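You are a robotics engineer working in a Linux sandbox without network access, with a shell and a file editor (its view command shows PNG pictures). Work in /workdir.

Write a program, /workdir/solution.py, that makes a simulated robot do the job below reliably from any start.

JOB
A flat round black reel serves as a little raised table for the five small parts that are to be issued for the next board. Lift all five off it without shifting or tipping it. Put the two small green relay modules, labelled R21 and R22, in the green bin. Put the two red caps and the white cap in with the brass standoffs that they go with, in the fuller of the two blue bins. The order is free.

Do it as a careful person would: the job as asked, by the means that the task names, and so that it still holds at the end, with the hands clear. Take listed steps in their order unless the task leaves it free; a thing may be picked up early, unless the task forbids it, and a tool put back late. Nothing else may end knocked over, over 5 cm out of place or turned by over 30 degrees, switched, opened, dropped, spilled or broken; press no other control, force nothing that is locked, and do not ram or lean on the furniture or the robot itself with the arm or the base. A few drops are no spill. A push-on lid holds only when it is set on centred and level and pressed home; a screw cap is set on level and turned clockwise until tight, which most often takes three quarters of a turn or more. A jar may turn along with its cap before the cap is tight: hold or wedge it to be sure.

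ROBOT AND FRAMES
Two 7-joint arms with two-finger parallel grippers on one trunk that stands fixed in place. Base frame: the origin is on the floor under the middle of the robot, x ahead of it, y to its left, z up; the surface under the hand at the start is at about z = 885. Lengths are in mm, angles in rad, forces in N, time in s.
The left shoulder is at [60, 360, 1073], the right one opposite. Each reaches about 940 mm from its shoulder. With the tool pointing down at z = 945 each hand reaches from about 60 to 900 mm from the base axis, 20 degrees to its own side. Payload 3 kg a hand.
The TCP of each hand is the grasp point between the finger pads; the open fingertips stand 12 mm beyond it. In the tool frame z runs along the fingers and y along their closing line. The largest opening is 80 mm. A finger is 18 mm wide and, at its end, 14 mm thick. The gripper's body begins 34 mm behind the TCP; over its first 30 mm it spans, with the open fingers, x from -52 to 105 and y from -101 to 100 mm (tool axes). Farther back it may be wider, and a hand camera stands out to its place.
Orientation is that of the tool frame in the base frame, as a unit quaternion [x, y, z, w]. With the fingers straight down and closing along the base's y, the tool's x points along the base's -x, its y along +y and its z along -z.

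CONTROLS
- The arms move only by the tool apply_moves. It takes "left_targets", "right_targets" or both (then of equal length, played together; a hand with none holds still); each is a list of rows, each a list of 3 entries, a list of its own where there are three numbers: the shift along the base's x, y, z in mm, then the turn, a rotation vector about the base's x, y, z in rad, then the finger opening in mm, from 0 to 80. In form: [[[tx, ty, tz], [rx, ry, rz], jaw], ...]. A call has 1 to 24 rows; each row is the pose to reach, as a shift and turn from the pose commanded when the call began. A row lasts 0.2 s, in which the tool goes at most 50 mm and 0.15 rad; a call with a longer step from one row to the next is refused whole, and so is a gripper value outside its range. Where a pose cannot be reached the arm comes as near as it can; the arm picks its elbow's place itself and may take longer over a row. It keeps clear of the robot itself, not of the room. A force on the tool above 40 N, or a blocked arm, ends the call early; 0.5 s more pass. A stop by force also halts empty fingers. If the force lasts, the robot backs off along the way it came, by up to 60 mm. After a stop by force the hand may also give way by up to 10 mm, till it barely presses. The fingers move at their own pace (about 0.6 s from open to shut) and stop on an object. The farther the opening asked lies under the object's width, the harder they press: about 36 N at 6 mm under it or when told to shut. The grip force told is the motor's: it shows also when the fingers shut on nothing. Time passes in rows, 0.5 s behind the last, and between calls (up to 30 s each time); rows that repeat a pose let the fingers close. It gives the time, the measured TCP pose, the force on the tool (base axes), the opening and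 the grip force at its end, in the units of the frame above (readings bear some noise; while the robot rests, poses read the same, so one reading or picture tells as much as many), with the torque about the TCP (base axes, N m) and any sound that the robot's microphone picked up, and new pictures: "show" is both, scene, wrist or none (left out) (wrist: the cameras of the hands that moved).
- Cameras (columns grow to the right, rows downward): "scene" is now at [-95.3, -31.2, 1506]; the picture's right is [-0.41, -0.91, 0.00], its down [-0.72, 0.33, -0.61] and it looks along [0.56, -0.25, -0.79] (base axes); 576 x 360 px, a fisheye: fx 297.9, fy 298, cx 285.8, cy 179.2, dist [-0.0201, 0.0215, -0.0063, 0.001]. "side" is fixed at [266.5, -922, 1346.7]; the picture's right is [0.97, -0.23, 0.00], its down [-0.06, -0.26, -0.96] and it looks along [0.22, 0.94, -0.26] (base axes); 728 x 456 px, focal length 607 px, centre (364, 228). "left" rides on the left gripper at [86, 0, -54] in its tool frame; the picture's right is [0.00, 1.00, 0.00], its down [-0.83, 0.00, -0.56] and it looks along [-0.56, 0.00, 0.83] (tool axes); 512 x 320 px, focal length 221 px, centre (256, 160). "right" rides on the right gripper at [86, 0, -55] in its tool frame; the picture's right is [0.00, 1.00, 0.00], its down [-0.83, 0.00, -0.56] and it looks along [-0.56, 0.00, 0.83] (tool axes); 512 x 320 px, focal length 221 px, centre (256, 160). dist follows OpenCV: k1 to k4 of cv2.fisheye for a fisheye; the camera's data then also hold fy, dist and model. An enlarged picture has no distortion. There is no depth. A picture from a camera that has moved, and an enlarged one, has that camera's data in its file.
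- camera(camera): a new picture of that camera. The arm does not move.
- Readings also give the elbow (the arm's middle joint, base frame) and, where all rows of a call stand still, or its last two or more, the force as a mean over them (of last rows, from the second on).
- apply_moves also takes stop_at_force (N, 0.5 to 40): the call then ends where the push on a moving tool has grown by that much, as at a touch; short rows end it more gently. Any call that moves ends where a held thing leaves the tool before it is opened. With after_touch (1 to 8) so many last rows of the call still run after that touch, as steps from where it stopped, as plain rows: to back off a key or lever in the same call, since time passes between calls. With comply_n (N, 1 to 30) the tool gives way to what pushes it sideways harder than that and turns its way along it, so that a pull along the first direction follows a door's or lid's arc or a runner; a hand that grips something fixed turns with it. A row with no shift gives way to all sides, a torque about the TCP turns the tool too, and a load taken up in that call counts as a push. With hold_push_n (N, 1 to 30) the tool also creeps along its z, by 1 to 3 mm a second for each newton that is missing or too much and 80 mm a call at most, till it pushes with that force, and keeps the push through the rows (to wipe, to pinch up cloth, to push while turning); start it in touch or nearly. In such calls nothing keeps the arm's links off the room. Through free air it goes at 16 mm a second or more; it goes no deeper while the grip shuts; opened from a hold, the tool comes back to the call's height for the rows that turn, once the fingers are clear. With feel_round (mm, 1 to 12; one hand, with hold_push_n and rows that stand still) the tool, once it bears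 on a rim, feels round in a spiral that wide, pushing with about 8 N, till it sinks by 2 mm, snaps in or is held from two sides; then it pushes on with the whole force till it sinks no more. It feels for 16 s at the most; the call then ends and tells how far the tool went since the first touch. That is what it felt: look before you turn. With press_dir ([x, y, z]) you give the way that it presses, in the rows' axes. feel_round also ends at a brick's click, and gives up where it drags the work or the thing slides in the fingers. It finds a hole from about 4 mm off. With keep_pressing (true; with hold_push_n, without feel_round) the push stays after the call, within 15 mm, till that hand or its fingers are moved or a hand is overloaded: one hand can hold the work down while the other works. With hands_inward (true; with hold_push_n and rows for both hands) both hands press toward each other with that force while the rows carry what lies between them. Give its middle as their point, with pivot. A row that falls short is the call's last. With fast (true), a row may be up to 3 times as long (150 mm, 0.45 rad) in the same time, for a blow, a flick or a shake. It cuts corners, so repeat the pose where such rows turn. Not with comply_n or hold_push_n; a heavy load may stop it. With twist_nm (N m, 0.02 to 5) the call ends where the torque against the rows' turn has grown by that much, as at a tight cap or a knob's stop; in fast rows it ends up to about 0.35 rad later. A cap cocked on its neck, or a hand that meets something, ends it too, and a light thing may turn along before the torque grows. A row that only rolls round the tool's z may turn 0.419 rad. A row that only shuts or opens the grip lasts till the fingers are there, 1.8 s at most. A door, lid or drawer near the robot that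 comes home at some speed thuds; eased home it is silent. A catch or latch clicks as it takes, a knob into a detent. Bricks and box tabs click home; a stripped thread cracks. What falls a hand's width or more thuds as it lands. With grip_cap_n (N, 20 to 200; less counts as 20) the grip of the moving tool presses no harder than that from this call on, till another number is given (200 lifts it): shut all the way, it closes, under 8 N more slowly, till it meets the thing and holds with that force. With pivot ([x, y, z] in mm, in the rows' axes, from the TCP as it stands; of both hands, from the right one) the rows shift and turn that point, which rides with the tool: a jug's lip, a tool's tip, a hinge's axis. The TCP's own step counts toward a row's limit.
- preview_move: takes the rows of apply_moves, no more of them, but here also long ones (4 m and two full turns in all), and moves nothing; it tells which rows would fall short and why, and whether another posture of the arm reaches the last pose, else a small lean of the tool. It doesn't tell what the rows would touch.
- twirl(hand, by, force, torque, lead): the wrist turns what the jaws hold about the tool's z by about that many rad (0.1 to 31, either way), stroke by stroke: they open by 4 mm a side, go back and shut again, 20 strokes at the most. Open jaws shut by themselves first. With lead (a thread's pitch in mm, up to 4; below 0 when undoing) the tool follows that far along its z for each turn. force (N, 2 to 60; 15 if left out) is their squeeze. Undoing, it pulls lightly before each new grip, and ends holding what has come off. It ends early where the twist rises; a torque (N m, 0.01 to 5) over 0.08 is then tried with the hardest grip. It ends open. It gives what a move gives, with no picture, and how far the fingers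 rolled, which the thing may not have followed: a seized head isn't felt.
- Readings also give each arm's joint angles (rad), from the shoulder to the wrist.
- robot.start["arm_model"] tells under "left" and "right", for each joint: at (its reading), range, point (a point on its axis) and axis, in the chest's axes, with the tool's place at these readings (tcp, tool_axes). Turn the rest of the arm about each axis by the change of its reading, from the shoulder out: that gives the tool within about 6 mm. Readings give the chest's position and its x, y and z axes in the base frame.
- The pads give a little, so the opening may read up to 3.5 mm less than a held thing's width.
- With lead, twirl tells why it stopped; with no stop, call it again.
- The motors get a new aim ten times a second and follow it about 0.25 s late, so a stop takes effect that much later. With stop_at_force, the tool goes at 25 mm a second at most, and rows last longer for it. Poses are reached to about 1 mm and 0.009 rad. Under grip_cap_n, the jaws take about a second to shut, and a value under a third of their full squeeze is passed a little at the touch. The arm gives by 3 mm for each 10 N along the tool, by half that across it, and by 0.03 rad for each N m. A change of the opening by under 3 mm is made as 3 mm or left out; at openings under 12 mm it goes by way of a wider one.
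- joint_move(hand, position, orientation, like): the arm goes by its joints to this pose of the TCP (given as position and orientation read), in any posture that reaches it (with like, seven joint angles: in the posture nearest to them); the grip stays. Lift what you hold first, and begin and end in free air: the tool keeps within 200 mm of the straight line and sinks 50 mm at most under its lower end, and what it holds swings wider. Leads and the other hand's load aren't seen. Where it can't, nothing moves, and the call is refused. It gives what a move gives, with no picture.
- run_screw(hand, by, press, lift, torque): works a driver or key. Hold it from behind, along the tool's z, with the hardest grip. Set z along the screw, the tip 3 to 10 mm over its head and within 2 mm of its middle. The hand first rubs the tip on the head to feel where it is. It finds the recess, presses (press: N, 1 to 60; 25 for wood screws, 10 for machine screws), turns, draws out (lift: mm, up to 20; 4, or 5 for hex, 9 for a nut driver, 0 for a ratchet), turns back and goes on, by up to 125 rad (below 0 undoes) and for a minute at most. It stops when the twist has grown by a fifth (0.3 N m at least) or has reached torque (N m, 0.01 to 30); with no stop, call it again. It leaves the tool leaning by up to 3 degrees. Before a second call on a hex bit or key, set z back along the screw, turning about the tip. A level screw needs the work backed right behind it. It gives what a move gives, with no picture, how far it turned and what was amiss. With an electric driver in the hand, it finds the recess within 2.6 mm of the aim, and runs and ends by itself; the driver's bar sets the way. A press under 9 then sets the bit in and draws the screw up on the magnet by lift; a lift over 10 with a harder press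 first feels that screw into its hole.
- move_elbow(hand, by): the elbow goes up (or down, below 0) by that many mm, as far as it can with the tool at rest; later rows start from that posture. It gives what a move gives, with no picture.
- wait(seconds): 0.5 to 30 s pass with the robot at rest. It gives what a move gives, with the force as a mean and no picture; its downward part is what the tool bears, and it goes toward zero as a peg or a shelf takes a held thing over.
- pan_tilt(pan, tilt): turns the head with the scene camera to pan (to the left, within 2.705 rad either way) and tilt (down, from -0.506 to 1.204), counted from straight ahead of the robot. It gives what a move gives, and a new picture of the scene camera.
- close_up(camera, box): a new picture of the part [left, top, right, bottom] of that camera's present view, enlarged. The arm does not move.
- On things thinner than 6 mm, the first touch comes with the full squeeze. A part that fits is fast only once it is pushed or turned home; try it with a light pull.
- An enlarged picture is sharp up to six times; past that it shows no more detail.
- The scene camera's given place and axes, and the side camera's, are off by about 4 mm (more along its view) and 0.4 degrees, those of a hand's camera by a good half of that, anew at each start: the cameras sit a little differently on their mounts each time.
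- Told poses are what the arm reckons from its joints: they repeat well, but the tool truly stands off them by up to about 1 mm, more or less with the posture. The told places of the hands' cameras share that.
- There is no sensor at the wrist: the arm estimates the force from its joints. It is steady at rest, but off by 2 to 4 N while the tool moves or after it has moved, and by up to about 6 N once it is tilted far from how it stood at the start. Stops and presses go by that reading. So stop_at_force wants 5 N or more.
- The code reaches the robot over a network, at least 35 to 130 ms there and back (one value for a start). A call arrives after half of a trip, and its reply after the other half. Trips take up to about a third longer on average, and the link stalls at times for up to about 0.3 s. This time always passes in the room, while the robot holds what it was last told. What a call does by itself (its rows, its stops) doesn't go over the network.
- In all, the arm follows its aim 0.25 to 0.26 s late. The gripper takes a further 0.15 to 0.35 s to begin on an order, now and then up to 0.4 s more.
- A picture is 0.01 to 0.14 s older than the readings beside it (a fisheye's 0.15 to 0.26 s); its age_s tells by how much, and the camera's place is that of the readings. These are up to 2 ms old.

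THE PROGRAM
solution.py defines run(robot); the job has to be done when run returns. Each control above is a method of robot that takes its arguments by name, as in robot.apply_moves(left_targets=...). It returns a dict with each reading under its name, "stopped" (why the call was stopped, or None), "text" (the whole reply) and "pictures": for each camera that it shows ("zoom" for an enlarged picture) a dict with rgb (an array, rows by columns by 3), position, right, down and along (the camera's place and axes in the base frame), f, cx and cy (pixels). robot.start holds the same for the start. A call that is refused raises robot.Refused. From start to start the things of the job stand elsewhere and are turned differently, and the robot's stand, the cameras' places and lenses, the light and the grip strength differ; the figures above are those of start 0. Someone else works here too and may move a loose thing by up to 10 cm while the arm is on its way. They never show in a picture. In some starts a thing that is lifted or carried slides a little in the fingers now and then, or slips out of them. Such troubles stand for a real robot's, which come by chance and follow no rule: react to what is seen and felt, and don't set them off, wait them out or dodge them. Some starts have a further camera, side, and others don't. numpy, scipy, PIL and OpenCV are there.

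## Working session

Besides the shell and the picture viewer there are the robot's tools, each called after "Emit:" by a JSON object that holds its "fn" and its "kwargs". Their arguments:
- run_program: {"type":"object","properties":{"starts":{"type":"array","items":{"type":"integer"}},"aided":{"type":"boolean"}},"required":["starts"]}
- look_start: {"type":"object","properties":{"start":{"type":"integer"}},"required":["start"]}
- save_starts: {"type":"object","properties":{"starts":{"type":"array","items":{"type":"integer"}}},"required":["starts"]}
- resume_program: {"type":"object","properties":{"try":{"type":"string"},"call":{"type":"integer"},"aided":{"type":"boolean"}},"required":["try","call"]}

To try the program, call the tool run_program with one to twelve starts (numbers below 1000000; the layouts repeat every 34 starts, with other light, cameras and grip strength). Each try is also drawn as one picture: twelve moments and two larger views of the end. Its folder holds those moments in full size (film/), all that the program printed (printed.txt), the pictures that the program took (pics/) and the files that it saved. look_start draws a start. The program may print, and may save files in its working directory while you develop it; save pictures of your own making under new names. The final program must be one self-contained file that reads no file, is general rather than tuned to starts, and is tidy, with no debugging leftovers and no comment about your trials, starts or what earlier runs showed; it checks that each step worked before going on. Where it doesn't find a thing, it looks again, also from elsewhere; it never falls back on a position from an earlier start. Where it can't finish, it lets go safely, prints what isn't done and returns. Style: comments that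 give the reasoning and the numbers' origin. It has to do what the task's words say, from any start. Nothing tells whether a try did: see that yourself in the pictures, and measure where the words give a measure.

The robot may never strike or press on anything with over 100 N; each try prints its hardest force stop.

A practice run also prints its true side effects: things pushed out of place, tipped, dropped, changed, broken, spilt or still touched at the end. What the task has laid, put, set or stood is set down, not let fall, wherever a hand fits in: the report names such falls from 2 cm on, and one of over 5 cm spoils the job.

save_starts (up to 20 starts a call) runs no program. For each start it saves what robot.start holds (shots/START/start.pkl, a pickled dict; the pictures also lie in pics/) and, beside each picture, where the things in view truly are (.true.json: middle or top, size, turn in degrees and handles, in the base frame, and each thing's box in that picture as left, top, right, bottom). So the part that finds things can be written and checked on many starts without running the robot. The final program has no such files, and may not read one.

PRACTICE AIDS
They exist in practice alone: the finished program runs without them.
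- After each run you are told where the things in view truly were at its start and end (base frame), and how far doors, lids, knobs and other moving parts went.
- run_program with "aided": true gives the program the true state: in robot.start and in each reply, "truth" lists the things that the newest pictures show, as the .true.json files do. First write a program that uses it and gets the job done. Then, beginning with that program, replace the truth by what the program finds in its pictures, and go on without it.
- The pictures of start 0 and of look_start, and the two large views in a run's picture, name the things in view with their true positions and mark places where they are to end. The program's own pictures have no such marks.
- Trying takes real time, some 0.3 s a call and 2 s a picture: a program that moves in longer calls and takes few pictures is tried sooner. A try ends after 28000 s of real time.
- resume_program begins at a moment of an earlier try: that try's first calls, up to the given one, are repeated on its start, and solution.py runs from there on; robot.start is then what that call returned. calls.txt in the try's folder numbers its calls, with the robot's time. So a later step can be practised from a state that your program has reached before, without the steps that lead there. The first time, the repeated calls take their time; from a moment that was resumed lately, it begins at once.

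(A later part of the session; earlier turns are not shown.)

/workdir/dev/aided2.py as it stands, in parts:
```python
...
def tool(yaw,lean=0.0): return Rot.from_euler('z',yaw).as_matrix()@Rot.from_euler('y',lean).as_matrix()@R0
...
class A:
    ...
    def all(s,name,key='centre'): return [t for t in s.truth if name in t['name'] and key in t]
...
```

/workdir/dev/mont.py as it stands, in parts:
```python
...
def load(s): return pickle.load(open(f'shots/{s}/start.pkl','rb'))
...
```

View /workdir/dev/t.png

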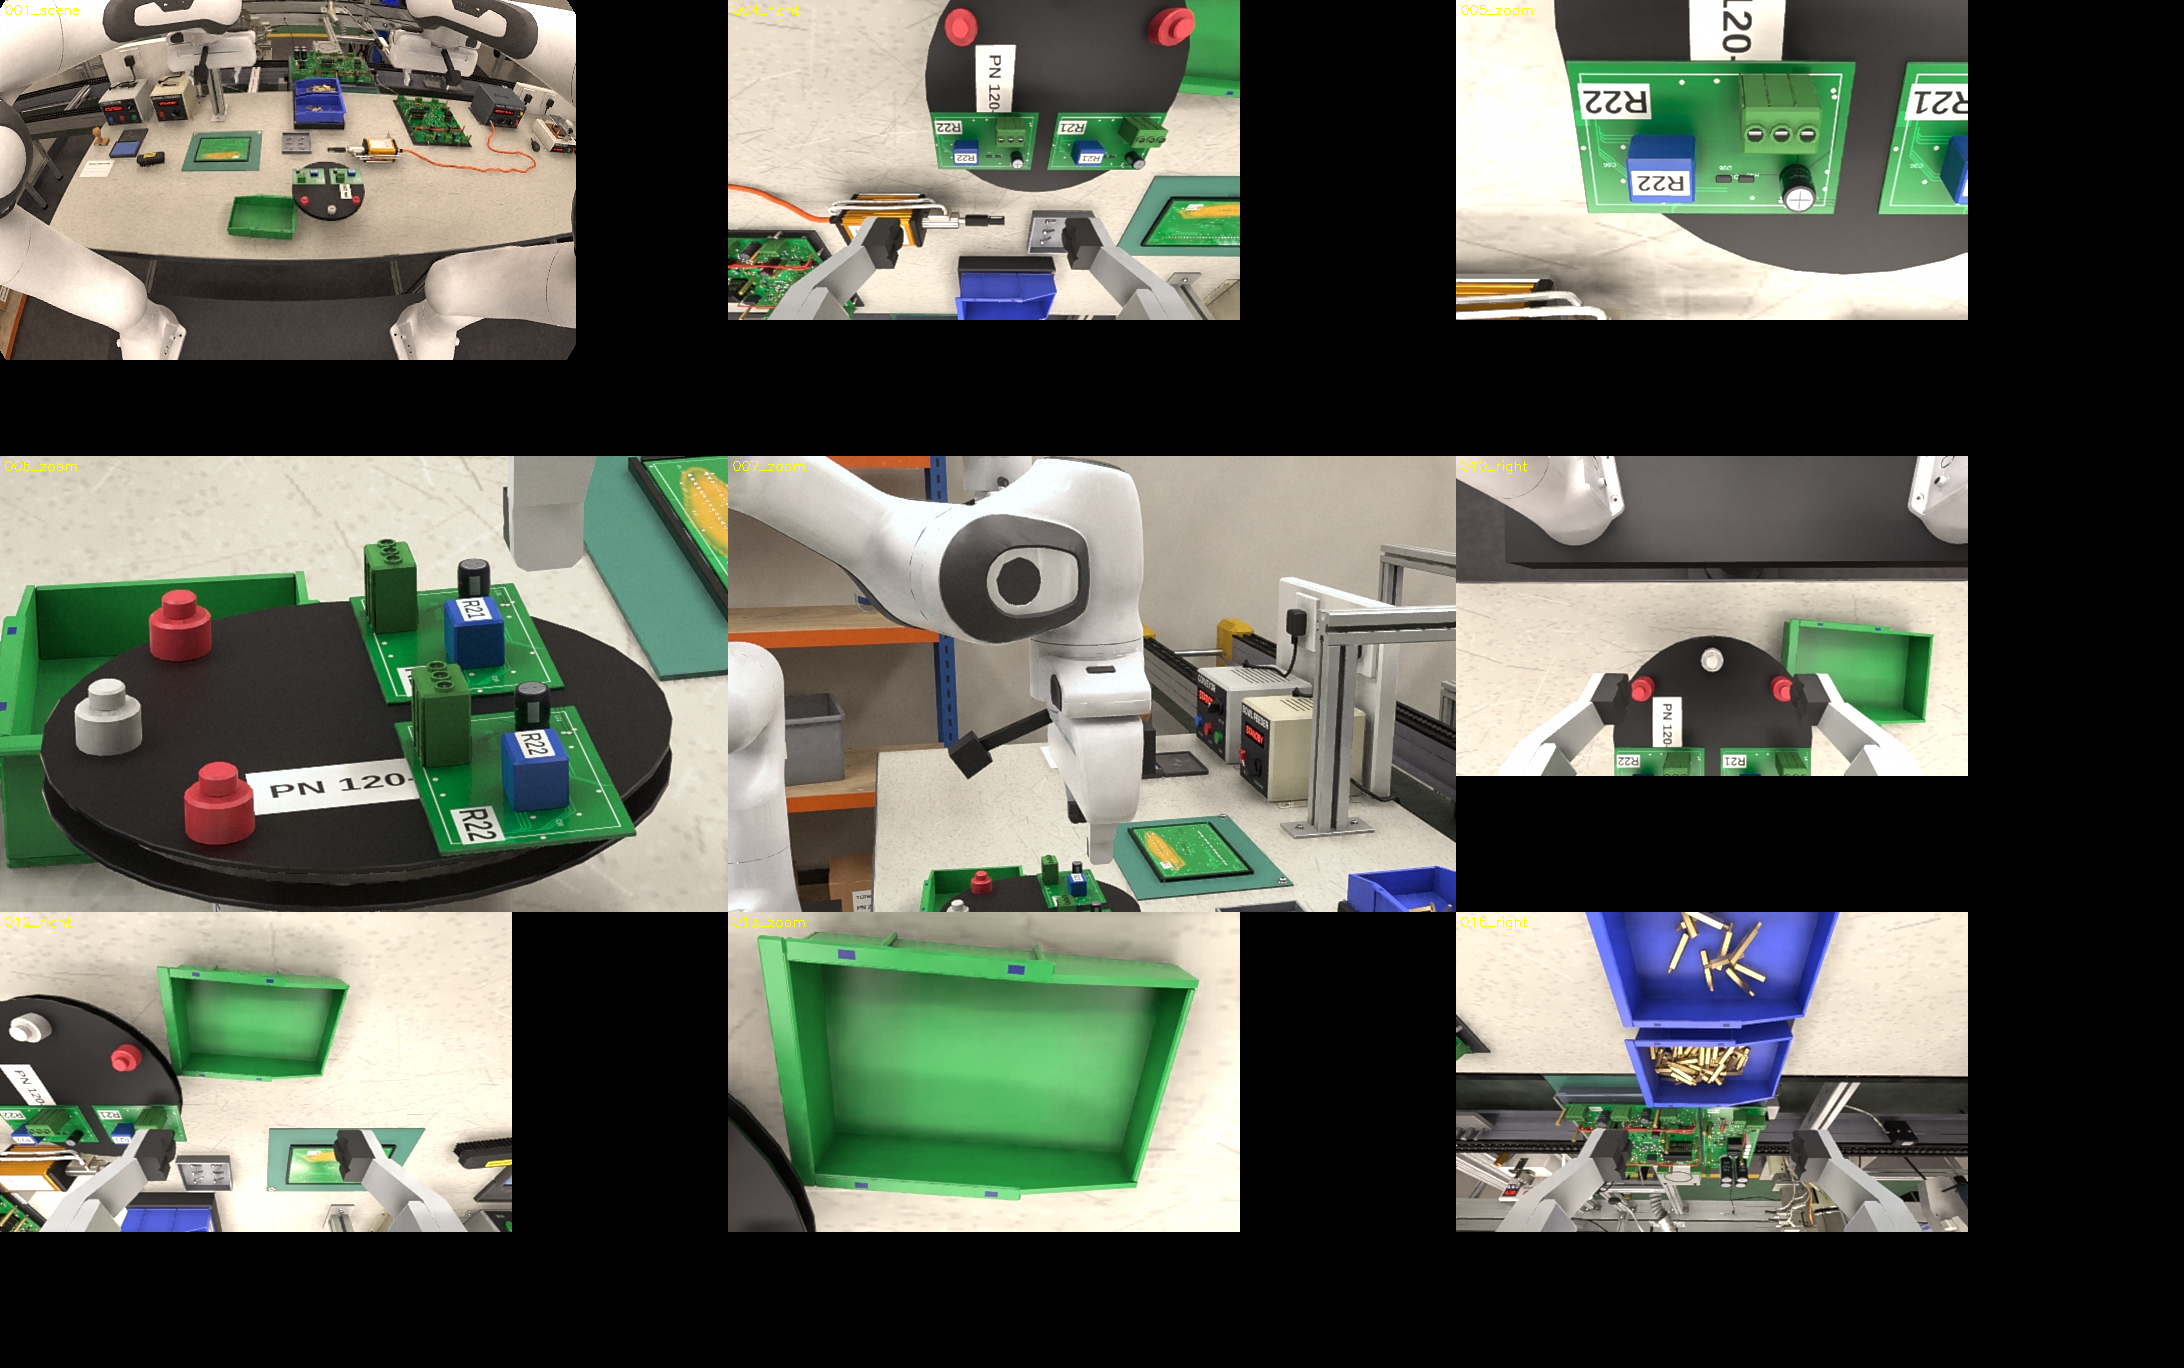

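View /workdir/dev/t2.png

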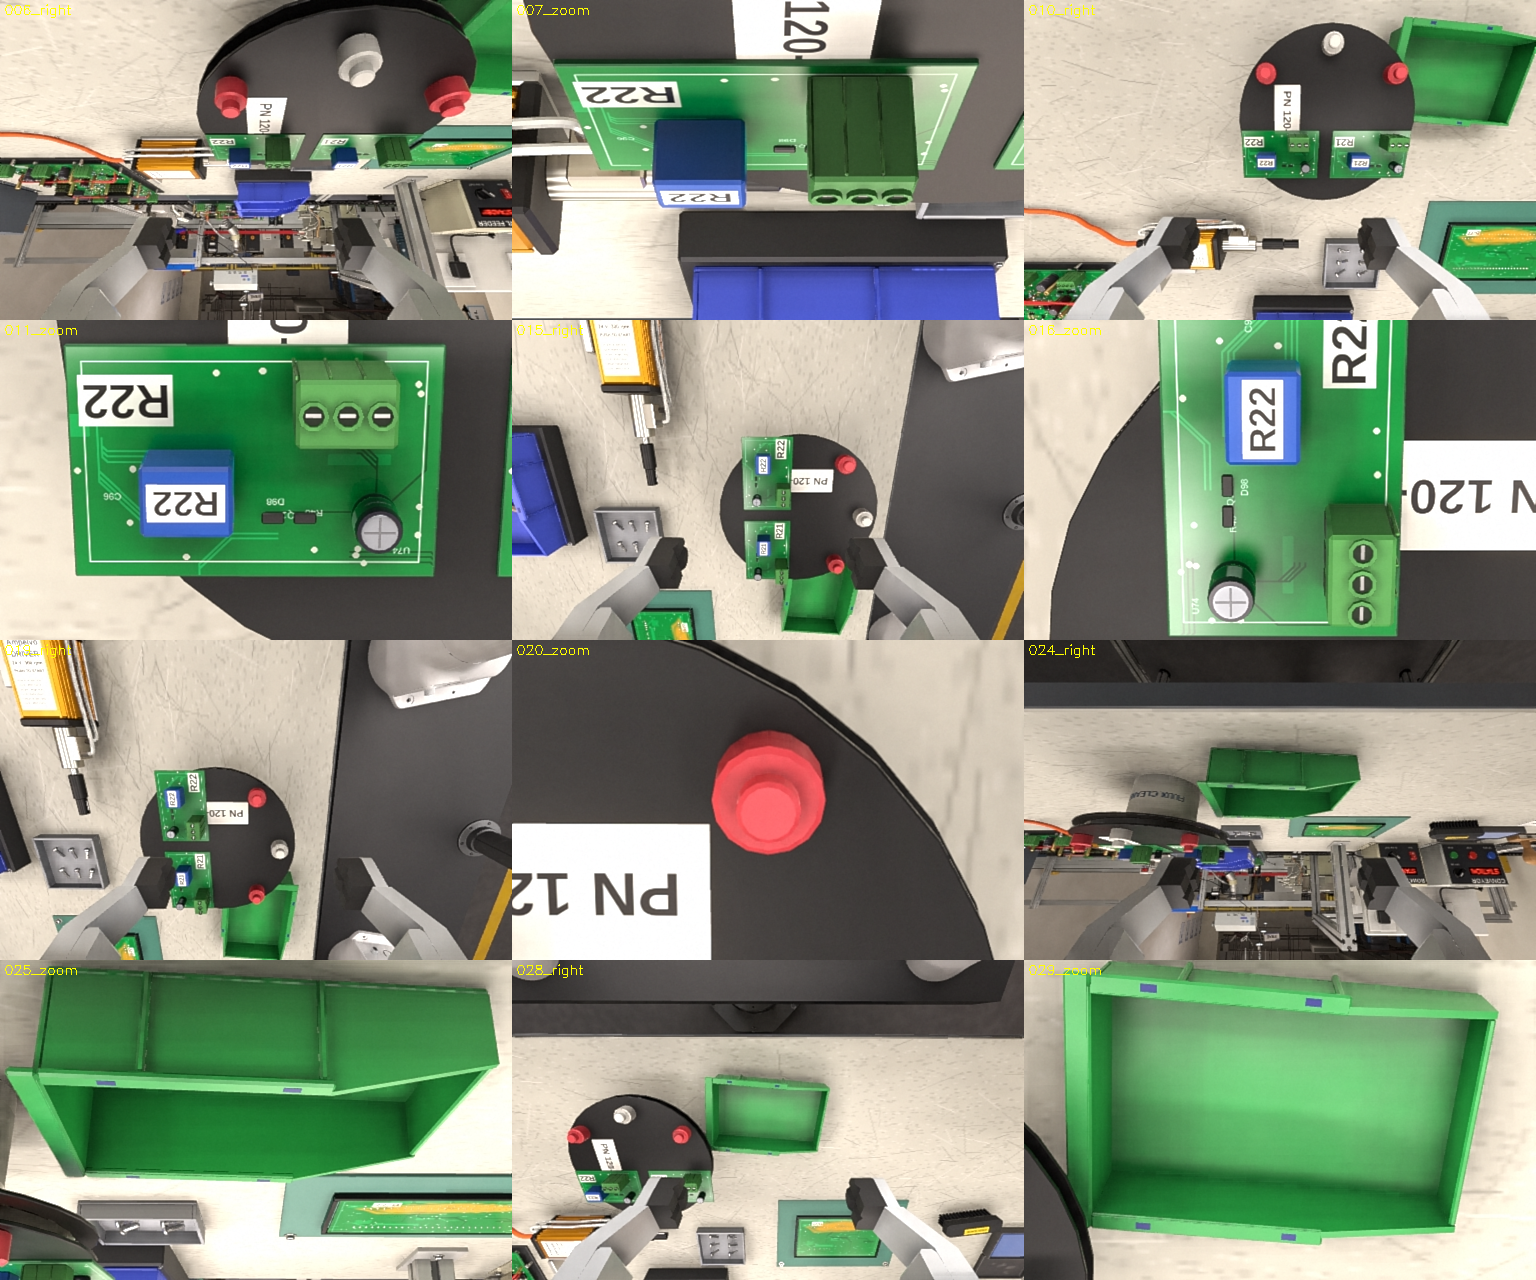

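```bash
cd /workdir; cat > dev/fing2.py <<'E'
import pickle,numpy as np,cv2
ims=[]
for s in [0,1,2,3,5,8,13,21]:
    st=pickle.load(open(f'shots/{s}/start.pkl','rb'))
    p=st['pictures']['right']
    im=p['rgb'][200:300,120:392,::-1]
    ims.append(cv2.resize(im,None,fx=3,fy=3,interpolation=cv2.INTER_CUBIC))
    print(s,st['right_grip_width'],p['f'],p['cx'],p['cy'],st['right_position'],st['left_position'],st['head pan, tilt'] if 'head pan, tilt' in st else '', list(st['pictures']))
cv2.imwrite('dev/t.png',np.vstack([np.hstack(ims[i:i+2]) for i in range(0,8,2)]))
print({k:type(v).__name__ for k,v in st.items()}); print({k:(v if k!='rgb' else v.shape) for k,v in st['pictures']['scene'].items()})
E
python3 dev/fing2.py; cat runs/007_start22/calls.txt | head -20
```

```text
0 79.9 221.3 256.0 160.0 [465.0, -314.8, 1213.9] [521.5, 167.3, 1180.2] [-0.426, 0.915] ['scene', 'right', 'left', 'side']
1 79.9 221.3 256.0 160.0 [495.7, -415.6, 1256.8] [482.0, 56.4, 1277.1] [-0.155, 0.829] ['scene', 'right', 'left', 'side']
2 80.1 221.3 256.0 160.0 [561.0, -264.6, 1237.9] [529.6, 184.8, 1263.3] [0.058, 0.764] ['scene', 'right', 'left', 'side']
3 80.1 221.3 256.0 160.0 [558.0, -304.5, 1244.0] [561.0, 238.1, 1216.4] [0.499, 0.909] ['scene', 'right', 'left', 'side']
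5 80.0 221.3 256.0 160.0 [489.6, -481.0, 1213.3] [552.1, 39.7, 1264.5] [-0.03, 1.096] ['scene', 'right', 'left', 'side']
8 79.9 221.3 256.0 160.0 [596.3, -330.3, 1172.3] [577.8, 182.1, 1244.6] [0.454, 0.815] ['scene', 'right', 'left', 'side']
13 80.2 221.3 256.0 160.0 [476.4, -266.2, 1180.3] [652.1, 167.9, 1190.8] [0.337, 0.553] ['scene', 'right', 'left', 'side']
21 79.9 221.3 256.0 160.0 [614.0, -247.8, 1201.2] [538.2, 142.3, 1177.4] [-0.482, 1.164] ['scene', 'right', 'left', 'side']
{'stopped': 'NoneType', 'text': 'str', 'clock': 'float', 'left_position': 'list', 'left_orientation': 'list', 'left_force': 'list', 'left_wrist_torque': 'list', 'left_grip_width': 'float', 'left_grasp_force': 'float', 'left_joint angles': 'list', 'left_elbow': 'list', 'right_position': 'list', 'right_orientation': 'list', 'right_force': 'list', 'right_wrist_torque': 'list', 'right_grip_width': 'float', 'right_grasp_force': 'float', 'right_joint angles': 'list', 'right_elbow': 'list', 'chest position': 'list', 'chest axes': 'list', 'head pan, tilt': 'list', 'pictures': 'dict', 'arm_model': 'dict'}
{'position': array([-111.7,  -27.3, 1489. ]), 'right': array([-0.4642, -0.8857,  0.    ]), 'down': array([-0.8138,  0.4265, -0.3948]), 'along': array([ 0.3497, -0.1832, -0.9188]), 'f': 297.9, 'cx': 285.8, 'cy': 179.2, 'fy': 298.0, 'dist': array([-0.0201,  0.0215, -0.0063,  0.001 ]), 'model': 'fisheye', 'age_s': 0.232, 'rgb': (360, 576, 3)}
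1 2.8 s apply_moves
2 5.5 s apply_moves
3 9.3 s apply_moves
4 10.3 s wait
5 10.4 s camera
6 10.4 s close_up
7 10.5 s camera
8 10.6 s close_up
9 10.6 s camera
10 10.7 s close_up
11 12.2 s apply_moves
12 13.3 s wait
13 13.3 s camera
14 13.4 s close_up
15 19.2 s apply_moves
16 20.2 s apply_moves
17 23.5 s apply_moves
18 24.6 s wait
19 24.6 s camera
20 24.6 s close_up
```

View /workdir/dev/t.png

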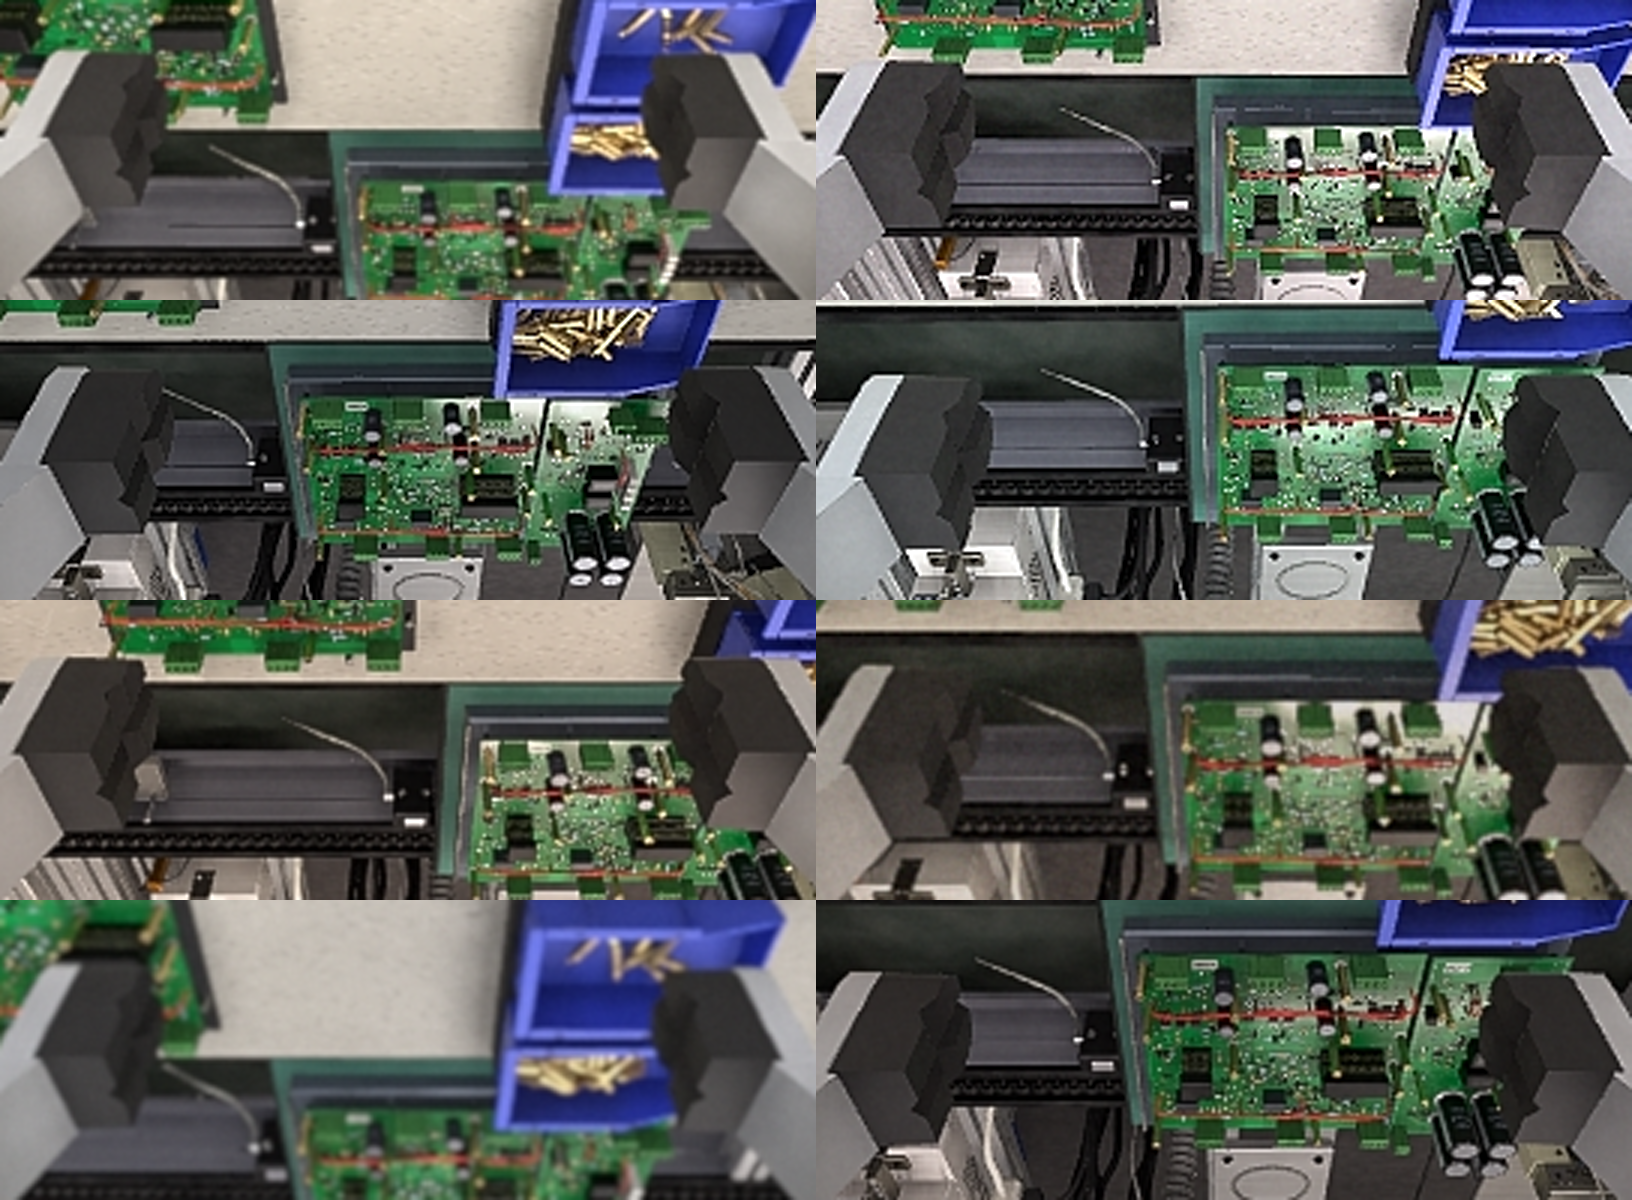

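```bash
cd /workdir; cat runs/007_start22/solution.py | tail -25; cat > dev/kink.py <<'E'
import pickle,numpy as np,cv2
from scipy.spatial.transform import Rotation as Rot
def kink(p,side,guess,scale=1):
    g=cv2.GaussianBlur(p['rgb'].astype(np.float32).mean(2),(0,0),0.8*scale)
    up=np.array([-side*10.5,-21.]); dn=np.array([-side*9.5,22.])
    def samples(k):
        P=[];N=[]
        for d in (up,dn):
            n=np.array([d[1],-d[0]]); n/=np.linalg.norm(n); n*=np.sign(n[0]*side)
            for t in np.linspace(.2,.85,12): P.append(k+d*t*scale);N.append(n)
        return np.array(P),np.array(N)
    def smp(P): return cv2.remap(g,P[...,0].astype(np.float32),P[...,1].astype(np.float32),cv2.INTER_LINEAR)
    gx,gy=np.meshgrid(np.arange(-12,12.1,.5),np.arange(-12,12.1,.5)); K=guess+np.stack([gx.ravel(),gy.ravel()],1)*scale
    P,N=samples(np.zeros(2)); Q=K[:,None]+P
    s=(np.log(smp(Q+1.5*scale*N)+10)-np.log(smp(Q-1.5*scale*N)+10)); s=s[:,:12].mean(1).clip(0)*s[:,12:].mean(1).clip(0)
    k=K[s.argmax()]
    P,N=samples(k); t=np.arange(-4,4.01,.25)*scale
    prof=smp(P[:,None]+N[:,None]*t[None,:,None]); gr=np.gradient(prof,axis=1).clip(0); gr=(gr-0.5*gr.max(1,keepdims=True)).clip(0)
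    E=P+N*((gr*t).sum(1)/gr.sum(1))[:,None]
    L=[np.polyfit(e[:,1],e[:,0],1) for e in (E[:12],E[12:])]
    y=(L[1][1]-L[0][1])/(L[0][0]-L[1][0]); return np.array([np.polyval(L[0],y),y,L[0][0],L[1][0]])
if __name__=='__main__':
    R=[];C=[]
    for s in range(34):
        st=pickle.load(open(f'shots/{s}/start.pkl','rb'))
        for h in ('left','right'):
            p=st['pictures'][h]
            a=kink(p,-1,np.array([134,250.]));b=kink(p,1,np.array([378,250.]))
            T=Rot.from_quat(st[h+'_orientation']).as_matrix()
            C.append(np.r_[T.T@(p['position']-st[h+'_position']),T.T@p['along'],T.T@p['right']])
            R.append(np.r_[a,b,(a[0]+b[0])/2,b[0]-a[0],(a[1]+b[1])/2,b[1]-a[1]])
    R=np.array(R);C=np.array(C); np.set_printoptions(precision=3,suppress=True,linewidth=150)
    print(R.mean(0));print(R.std(0));print(R.min(0));print(R.max(0)); print(C.mean(0),C.std(0))
    print(np.corrcoef(np.c_[R[:,8:],C[:,:3]].T))
    for n in ('g','g1','g2'):
        r=pickle.load(open(f'runs/007_start22/{n}.pkl','rb')); print(n,r['right_grip_width'],r['left_grip_width'],list(r['pictures']))
E
python3 dev/kink.py
```

```text
def shot(robot,name,P,half):
    r=robot.camera(camera='right'); pickle.dump(r,open(name+'.pkl','wb'))
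    p=r['pictures']['right']; u,v=proj(p,P); w=half*p['f']/((P-p['position'])@p['along'])
    r=robot.close_up(camera='right',box=[float(x) for x in (u-w,v-w/1.6,u+w,v+w/1.6)]); pickle.dump(r,open(name+'z.pkl','wb')); return r
def run(robot):
    a=A(robot); H='right'
    a.go('left',[380,560,1250]); a.go(H,[400,-300,1200])
    g=[t for t in robot.start['truth'] if t['name']=='green pass bin' and 'top' in t][0]
    reel=np.array([t for t in robot.start['truth'] if t['name']=='component reel'][0]['centre'])
    G=np.array(g['top'])+[0,0,30]
    yaw=(np.radians(g['yaw'])+np.pi/2+0.5)%np.pi-0.5
    R=tool(yaw,0.59); a.go(H,G+[0,0,200]-R@[86,0,-56],yaw,0.59); robot.wait(seconds=0.5)
    shot(robot,'g',G,100); shot(robot,'g1',G+tool(yaw)@[0,60,0],70); shot(robot,'g2',G-tool(yaw)@[0,60,0],70)
    R=tool(yaw,0.1); a.go(H,G-200*R@[-.56,0,.83]-R@[86,0,-56],yaw,0.1); robot.wait(seconds=0.5)
    shot(robot,'gb',G,110)
    a.go(H,[500,-100,1100],np.pi,0.3)
    B=reel+[491,-14,-30]
    R=tool(np.pi+0.3,0.59)
    a.go(H,B+[-10,0,170]-R@[86,0,-56],np.pi+0.3,0.59); robot.wait(seconds=0.5)
    r=shot(robot,'b',B,100)
    print([(t['centre'],t['foot_top_z']) for t in r['truth'] if 'brass' in t['name']])
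    a.go(H,B+[-70,0,240]-R@[86,0,-56],np.pi+0.3,0.59); robot.wait(seconds=0.5)
    r=shot(robot,'c',B+[-60,0,0],200)
    robot.camera(camera='side')
    print(' '*3000)
[128.959 252.164  -0.519   0.536 381.923 252.747   0.515  -0.536 255.441 252.963 252.456   0.582]
[6.227 4.938 0.061 0.051 6.418 5.513 0.074 0.052 4.236 9.388 5.064 2.645]
[119.037 242.244  -0.606   0.365 367.496 241.58    0.212  -0.639 244.407 228.883 241.997  -4.524]
[143.416 263.302  -0.314   0.615 392.515 269.706   0.588  -0.361 264.304 269.09  266.504  17.019]
[ 85.683   0.093 -55.148  -0.562  -0.      0.827   0.      1.      0.   ] [0.58  0.609 0.735 0.001 0.001 0.001 0.001 0.    0.001]
[[ 1.     0.03  -0.055 -0.186  0.294 -0.224  0.072]
 [ 0.03   1.     0.114  0.069  0.027 -0.127 -0.142]
 [-0.055  0.114  1.     0.224  0.25   0.005  0.2  ]
 [-0.186  0.069  0.224  1.     0.201  0.054 -0.106]
 [ 0.294  0.027  0.25   0.201  1.    -0.015  0.147]
 [-0.224 -0.127  0.005  0.054 -0.015  1.     0.172]
 [ 0.072 -0.142  0.2   -0.106  0.147  0.172  1.   ]]Traceback (most recent call last):
  File "/workdir/dev/kink.py", line 36, in <module>
    r=pickle.load(open(f'runs/007_start22/{n}.pkl','rb')); print(n,r['right_grip_width'],r['left_grip_width'],list(r['pictures']))
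                                                                   ~^^^^^^^^^^^^^^^^^^^^
KeyError: 'right_grip_width'
```

```bash
cd /workdir; cat > dev/f3.py <<'E'
import pickle,numpy as np,cv2,sys
sys.path.insert(0,'dev')
from kink import kink
r=pickle.load(open('runs/004_start0/m1.pkl','rb')); p=r['pictures']['right']
print(kink(p,-1,np.array([134,250.])),kink(p,1,np.array([378,250.])))
im=cv2.resize(p['rgb'][200:320,20:200,::-1],None,fx=6,fy=6,interpolation=cv2.INTER_CUBIC)
for u in range(20,200,20): cv2.putText(im,str(u),((u-20)*6,12),0,.4,(0,0,255),1); cv2.line(im,((u-20)*6+3,0),((u-20)*6+3,20),(0,0,255))
for v in range(200,320,20): cv2.putText(im,str(v),(0,(v-200)*6+12),0,.4,(0,0,255),1); cv2.line(im,(0,(v-200)*6+3),(20,(v-200)*6+3),(0,0,255))
a=cv2.imread('runs/007_start22/pics/007_zoom.png');b=cv2.imread('runs/007_start22/pics/016_zoom.png')
cv2.imwrite('dev/t.png',np.hstack([im,np.vstack([a,b,np.zeros((80,512,3),np.uint8)])]))
E
python3 dev/f3.py
```

```text
[134.26860451 242.06482998  -0.55393034   0.49700999] [373.96097971 243.34566726   0.52849567  -0.50134704]
```

View /workdir/dev/t.png

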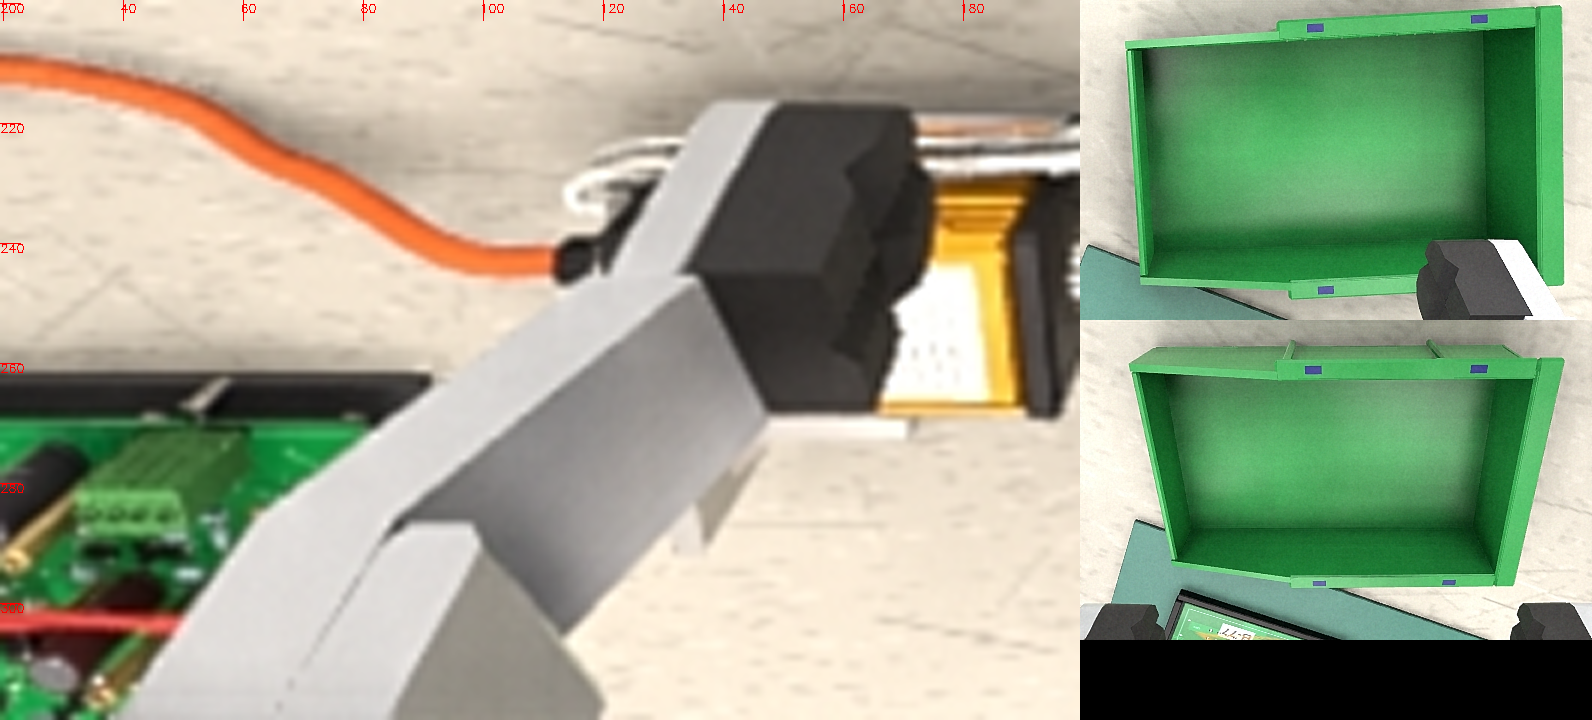

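```bash
mkdir -p /workdir/src; cd /workdir; cat > src/a_geom.py <<'E'
"""Clears five small parts off a reel: relay modules to the green bin, caps to the fuller blue bin.

Every thing has a small model of coloured convex solids, whose outline is fitted to the colour
edges in the pictures. The reel tips under a push that the arm cannot feel, so each grip and each
set-down is chosen by its computed clearance, and checked in a last picture from close by.
Lengths are in mm and angles in rad; a pose is a 4 x 4 matrix in the base frame.
"""
import itertools

import cv2
import numpy as np
from scipy.spatial.transform import Rotation

BENCH = 885.0                   # height of the bench, from the task
UP = np.array([0.0, 0.0, 1.0])
SHOULDER = {'left': np.array([60.0, 360.0]), 'right': np.array([60.0, -360.0])}


class Trouble(Exception):
    """A step did not work out; the caller looks again or gives up."""


# ---------------------------------------------------------------- geometry

def turned(rotvec):
    return Rotation.from_rotvec(rotvec).as_matrix()


def frame(place, axes=np.eye(3)):
    pose = np.eye(4)
    pose[:3, :3], pose[:3, 3] = axes, place
    return pose


def level(x, y, z, yaw=0.0):
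    return frame([x, y, z], turned(yaw * UP))


def carry(pose, points):
    return np.asarray(points, float) @ pose[:3, :3].T + pose[:3, 3]


def raised(pose, by):
    return frame(by * UP) @ pose


def heading(pose):
    return np.arctan2(pose[1, 0], pose[0, 0])


def apart(a, b):
    """Level distance between two poses."""
    return np.linalg.norm(a[:2, 3] - b[:2, 3])


def box(xs, ys, zs):
    return np.array(list(itertools.product(xs, ys, zs)), float)


def drum(radius, zs, x=0.0, y=0.0, corners=16):
    angles = np.arange(corners) * 2 * np.pi / corners
    return np.array([[x + radius * np.cos(a), y + radius * np.sin(a), z] for a in angles for z in zs])


# ---------------------------------------------------------------- models
# Sizes were triangulated from enlarged hand camera pictures. Each origin is the middle of the
# thing's foot, but the reel's is the middle of its top. Solids are listed from the bottom up.

REEL_RADIUS, REEL_HEIGHT = 89.0, 80.0
REEL = [('dark', drum(REEL_RADIUS, (-13, 0), corners=40))]

RELAY = np.array([14.0, 3.1, 17.6])                          # middle of the relay's top
MODULE = [('green', box((-40, 40), (-26, 26), (0, 1.6))),               # board
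          ('white', box((17.5, 37.6), (-20, -9), (1.6,))),              # its label
          ('blue', box((4.6, 23.5), (-4.5, 10.7), (1.6, 17.6))),        # relay
          ('white', box((6, 22), (-0.7, 7.3), (17.6,))),                # its label
          (None, drum(4.3, (1.6, 16), -26, 10.4, 8)),                   # capacitor
          ('green', box((-27.5, -7.7), (-23.7, -10), (1.6, 23.7)))]     # terminal block


def cap_model(colour):
    return [(colour, drum(9, (0, 12))), (colour, drum(5, (12, 18)))]


def bin_model(colour):
    """A bin's x runs from its low front to its high back, whose rim has a flange."""
    body = np.vstack([box((-80,), (-48, 48), (0, 32.5)), box((-21.5,), (-48, 48), (44,)),
                      box((75,), (-48, 48), (0, 44))])
    return [(colour, body), (colour, box((-21.5, 83), (-52.7, 52.7), (41.5, 44)))]


MODELS = {'reel': REEL, 'module': MODULE, 'red cap': cap_model('red'), 'white cap': cap_model('white'),
          'green bin': bin_model('green'), 'blue bin': bin_model('blue')}
E
cat > src/b_view.py <<'E'


# ---------------------------------------------------------------- pictures

def ramp(values, low, high):
    return np.clip((values - low) / (high - low), 0, 1).astype(np.float32)


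def sample(image, pixels):
    """The image at these (column, row) places; 0 outside of it."""
    flat = np.asarray(pixels, np.float32).reshape(len(pixels), -1, 2)
    values = cv2.remap(image, flat[..., 0], flat[..., 1], cv2.INTER_LINEAR)
    return values.reshape(np.shape(pixels)[:-1] + image.shape[2:])


class View:
    """A picture with its camera, and a map from 0 to 1 for each colour of interest."""

    def __init__(self, picture, shift=np.zeros(3), covers=()):
        self.picture = picture
        self.axes = np.array([picture['right'], picture['down'], picture['along']], float)
        self.eye = np.array(picture['position'], float) + shift
        self.focal = np.array([picture['f'], picture.get('fy') or picture['f']], float)
        self.centre = np.array([picture['cx'], picture['cy']], float)
        self.size = np.array(picture['rgb'].shape[1::-1])
        self.covers = list(covers)                  # convex solids that hide what lies behind them

        # Colour cast and exposure differ, so the bright greys (mostly bench) are scaled to 1.
        rgb = cv2.GaussianBlur(picture['rgb'].astype(np.float32), (0, 0), 0.7)
        top, bottom = rgb.max(2), rgb.min(2)
        grey = bottom > 0.65 * top
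        bright = grey & (top >= np.percentile(top[grey] if grey.any() else top, 70))
        self.rgb = rgb / np.maximum(np.median(rgb[bright], axis=0) if bright.any() else 0, 130)
        r, g, b = cv2.split(self.rgb.astype(np.float32))
        # Ratios hold in the shade too; the 0.15 keeps the grain of black things from counting.
        # Orange cords and brass have more green than blue, the red caps have not.
        self.maps = {'green': ramp((g - np.maximum(r, b)) / (g + 0.15), 0.05, 0.35),
                     'blue': ramp((b - np.maximum(r, g)) / (b + 0.15), 0.1, 0.45),
                     'red': ramp((r - g - 3 * np.maximum(g - b, 0)) / (r + 0.15), 0.15, 0.55),
                     'brass': ramp((np.minimum(r, g) - b) / (r + 0.15), 0.05, 0.25),
                     'white': ramp(np.minimum(np.minimum(r, g), b), 0.3, 1.0),
                     'dark': ramp(np.maximum(np.maximum(r, g), b), 0.95, 0.3)}

    def project(self, points):
        local = (np.asarray(points, float) - self.eye) @ self.axes.T
        across, depth = local[..., :2], local[..., 2:]
        if self.picture.get('model') != 'fisheye':
            return self.centre + self.focal * across / np.maximum(depth, 1.0)
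        radius = np.maximum(np.linalg.norm(across, axis=-1, keepdims=True), 1e-9)
        angle = np.arctan2(radius, depth)
        bent = angle * np.polyval([*self.picture['dist'][::-1], 1], angle ** 2)
        return self.centre + self.focal * across * bent / radius

    def scale(self, point):
        """Pixels to the mm at this point."""
        return self.focal[0] / max(np.linalg.norm(point - self.eye), 1.0)

    def shows(self, pixels, margin=3):
        """Which pixels lie in the picture and behind none of the covers."""
        seen = np.all((pixels >= margin) & (pixels < self.size - margin), axis=-1)
        for cover in self.covers:
            seen &= Hull(self.project(cover)).outside(pixels) > margin
        return seen

    def chart(self, colour, z, corner, cells, step):
        """A colour's map laid out on the level plane at z; its rows run along x."""
        ix, iy = np.mgrid[:cells[0], :cells[1]]
        points = np.dstack([corner[0] + step * ix, corner[1] + step * iy, np.full(ix.shape, z)])
        return sample(self.maps[colour], self.project(points)), points


class Hull:
    """The convex outline of some pixels."""

    def __init__(self, pixels):
        self.order = cv2.convexHull(pixels.astype(np.float32), returnPoints=False).ravel()
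        self.corners = pixels[self.order]
        sides = np.roll(self.corners, -1, 0) - self.corners
        self.lengths = np.maximum(np.linalg.norm(sides, axis=1), 1e-6)
        self.normals = sides[:, ::-1] * [1, -1] / self.lengths[:, None]         # outward

    def outside(self, pixels):
        """About how far each pixel lies outside; below 0 inside."""
        return (pixels @ self.normals.T - np.sum(self.corners * self.normals, 1)).max(-1)


def outline(view, model, pose):
    """Yields the model's visible colour edges: colour, points on them, outward picture normals."""
    from_above = (view.eye - pose[:3, 3]) @ pose[:3, 2] > 0
    solids = [(colour, carry(pose, points)) for colour, points in model[::1 if from_above else -1]]
    hulls = [Hull(view.project(points)) for _, points in solids]
    spacing = max(3.0, max(hull.lengths.sum() for hull in hulls) / 120)
    for i, ((colour, points), hull) in enumerate(zip(solids, hulls)):
        if colour is None:
            continue
        ends = np.cumsum(hull.lengths)
        along = np.arange(spacing / 2, ends[-1], spacing)
        side = np.searchsorted(ends, along)
        ring = points[hull.order]
        share = ((ends[side] - along) / hull.lengths[side])[:, None]
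        spots = ring[side] * share + np.roll(ring, -1, 0)[side] * (1 - share)
        pixels = view.project(spots)
        seen = view.shows(pixels)
        for j, (other, _) in enumerate(solids):
            if j != i and (j > i or other == colour):       # hidden, or no change of colour there
                seen &= hulls[j].outside(pixels) > -0.3
        if seen.any():
            yield colour, spots[seen], hull.normals[side[seen]]


def edge_offsets(image, pixels, normals, reach):
    """How far out along each normal the map falls most clearly, and by how much it falls there."""
    steps = np.arange(-np.ceil(reach) - 2.5, np.ceil(reach) + 2.6, 0.5)
    profile = sample(image, pixels[:, None] + normals[:, None] * steps[:, None])
    fall = (profile[:, :-10] + profile[:, 2:-8] - profile[:, 8:-2] - profile[:, 10:]) / 2
    steps = steps[5:-5]
    best = np.argmax(fall * np.exp(-0.5 * (steps / reach) ** 2), axis=1)
    height = fall[np.arange(len(best)), best]
    crest = np.maximum(fall - 0.7 * height[:, None], 0) * (np.abs(steps - steps[best, None]) <= 2.5)
    return crest @ steps / np.maximum(crest.sum(1), 1e-6), height


class Thing:
    """A thing as last seen. Its support is the share of its outline that the pictures bore out."""

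    def __init__(self, kind, pose, support=0.0):
        self.kind, self.pose, self.support = kind, pose, support

    @property
    def place(self):
        return self.pose[:3, 3]

    def solids(self):
        return [carry(self.pose, points) for _, points in MODELS[self.kind]]


# How far a fit may stray from its first guess: along x, y, z, then about them.
UPRIGHT = np.array([30, 30, 0.01, 1e-4, 1e-4, 0.5])
ANY_HEIGHT = np.array([30, 30, 30, 1e-4, 1e-4, 0.5])
ANY_WAY = np.array([30, 30, 30, 0.4, 0.4, 0.5])


def fit(views, kind, pose, reach, freedom=UPRIGHT):
    """Pulls a model onto its edges in the views, from up to `reach` away (robust Gauss-Newton)."""
    model, strayed = MODELS[kind], np.zeros(6)
    for span in [*np.geomspace(max(reach, 2.0), 2.0, 6), None]:
        rows, misses, weights, hits = [], [], [], []
        for view in views:
            scale = view.scale(pose[:3, 3])
            for colour, spots, normals in outline(view, model, pose):
                pixels = view.project(spots)
                width = max(3.0, (span or 3.0) * scale)
                miss, height = edge_offsets(view.maps[colour], pixels, normals, width)
                slope = np.stack([np.sum((view.project(spots + axis) - pixels) * normals, 1)
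                                  for axis in np.eye(3)], 1)
                rows.append(np.hstack([slope, np.cross(spots - pose[:3, 3], slope)]) / width)
                misses.append(miss / width)
                weights.append(ramp(height, 0.1, 0.3))
                hits.append((height > 0.15) & (np.abs(miss) < max(1.5, 1.2 * scale)))
        if sum(map(len, hits)) < 8:
            return Thing(kind, pose)
        if span is None:
            return Thing(kind, pose, np.concatenate(hits).mean())
        rows, misses, weights = np.vstack(rows), np.concatenate(misses), np.concatenate(weights)
        step, stiffness = np.zeros(6), np.diag(freedom ** -2.0)
        for _ in range(5):
            weighted = rows.T * (4 * weights / (1 + ((misses - rows @ step) / 0.3) ** 2))
            step = np.linalg.solve(weighted @ rows + stiffness, weighted @ misses - stiffness @ strayed)
        strayed += step
        pose = frame(pose[:3, 3] + step[:3], turned(step[3:]) @ pose[:3, :3])


def finger_shift(picture, tool, opening):
    """Where a hand camera truly sits against its told place, in tool axes; None if not seen.

    The dark pads meet the light fingers in a V, which shows the same against any background.
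    """
    view = View(picture)
    light = np.log(view.rgb.mean(2) + 0.05).astype(np.float32)
    share = np.linspace(0.2, 0.85, 10)[:, None]
    spots, normals = [], []
    for side, arm in itertools.product((-1, 1), ([0, 0, 14.0], [-17.0, 0, 0])):
        line = carry(tool, [9.0, side * (opening / 2 + 8.3), -5.0] + share * arm)
        way = np.diff(view.project(line[[0, -1]]), axis=0)[0]
        normal = way[::-1] * [1, -1] / np.linalg.norm(way)
        spots.append(line)
        normals.append(np.tile(normal * np.sign(normal[0] * side), (len(line), 1)))
    spots, normals = np.vstack(spots), np.vstack(normals)

    def contrast(shifts):
        pixels = view.project(spots - (shifts @ tool[:3, :3].T)[:, None])
        rise = sample(light, pixels + 1.2 * normals) - sample(light, pixels - 1.2 * normals)
        return np.prod(np.maximum(rise.reshape(len(shifts), 4, -1).mean(2), 0), 1) ** 0.25

    shift = np.zeros(3)
    for span, step in ((11, 0.8), (1.0, 0.125)):        # the mount is off by some mm, most along the view
        ticks = np.arange(-span, span + 0.01, step)
        shifts = shift + box(ticks, ticks, ticks)
        scores = contrast(shifts)
        shift = shifts[scores.argmax()]
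    return shift if scores.max() > 0.15 else None
E
cat > dev/lib.py <<'E'
import glob,sys,pickle,json
src=''.join(open(f).read() for f in sorted(glob.glob('/workdir/src/[a-y]_*.py')))
exec(compile(src,'sol','exec'),globals())
np.set_printoptions(precision=2,suppress=True,linewidth=170)
def draw(view,things,scale=1,cols=None):
    im=cv2.resize(view.picture['rgb'][...,::-1],None,fx=scale,fy=scale,interpolation=cv2.INTER_CUBIC)
    for t in things:
        for c,s,n in outline(view,MODELS[t.kind],t.pose):
            for u,v in (view.project(s)+.5)*scale-.5: cv2.circle(im,(int(round(u)),int(round(v))),1,(255,0,255),-1)
    return im
def tile(ims,cols,out='/workdir/dev/t.png'):
    h=max(i.shape[0] for i in ims); w=max(i.shape[1] for i in ims); pad=[]
    for i in ims:
        if i.ndim==2: i=np.dstack([(i.clip(0,1)*255).astype(np.uint8)]*3)
        c=np.zeros((h,w,3),np.uint8); c[:i.shape[0],:i.shape[1]]=i; pad.append(c)
    while len(pad)%cols: pad.append(np.zeros((h,w,3),np.uint8))
    cv2.imwrite(out,np.vstack([np.hstack(pad[i:i+cols]) for i in range(0,len(pad),cols)]))
def toolof(r,h): return frame(r[h+'_position'],Rotation.from_quat(r[h+'_orientation']).as_matrix())
E
cat > dev/t1.py <<'E'
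from lib import *
import time
S=[]
t=time.time()
for s in range(34):
    st=pickle.load(open(f'/workdir/shots/{s}/start.pkl','rb'))
    for h in ('left','right'):
        x=finger_shift(st['pictures'][h],toolof(st,h),st[h+'_grip_width']); 
        if x is None: print('none',s,h); continue
        S.append(np.r_[x,x@[-.562,0,.827],x@[-.827,0,-.562]])
S=np.array(S); print(S.mean(0),S.std(0),S.min(0),S.max(0),(time.time()-t)/68); print(np.sort(S[:,3]))
E
cd dev; python3 t1.py
```

```text
[-1.09  0.14  0.84  1.31  0.43] [2.08 1.77 2.54 2.93 1.48] [-6.62 -3.92 -6.07 -6.25 -3.02] [3.78 4.88 6.85 8.62 3.89] 0.23999666817048015
[-6.25 -5.44 -5.14 -4.67 -4.58 -3.49 -2.46 -2.39 -2.27 -2.16 -1.89 -1.47 -0.99 -0.58 -0.47 -0.38 -0.37 -0.17 -0.05  0.08  0.33  0.33  0.57  0.57  0.57  0.78  0.85  0.91
  1.02  1.1   1.23  1.45  1.57  1.58  1.69  1.76  1.76  1.79  1.9   2.07  2.3   2.41  2.45  2.59  2.63  2.66  2.76  2.94  3.    3.14  3.17  3.29  3.62  3.66  3.73  3.74
  3.87  4.4   4.53  4.56  4.6   4.68  4.71  4.88  4.95  5.89  6.31  8.62]
```

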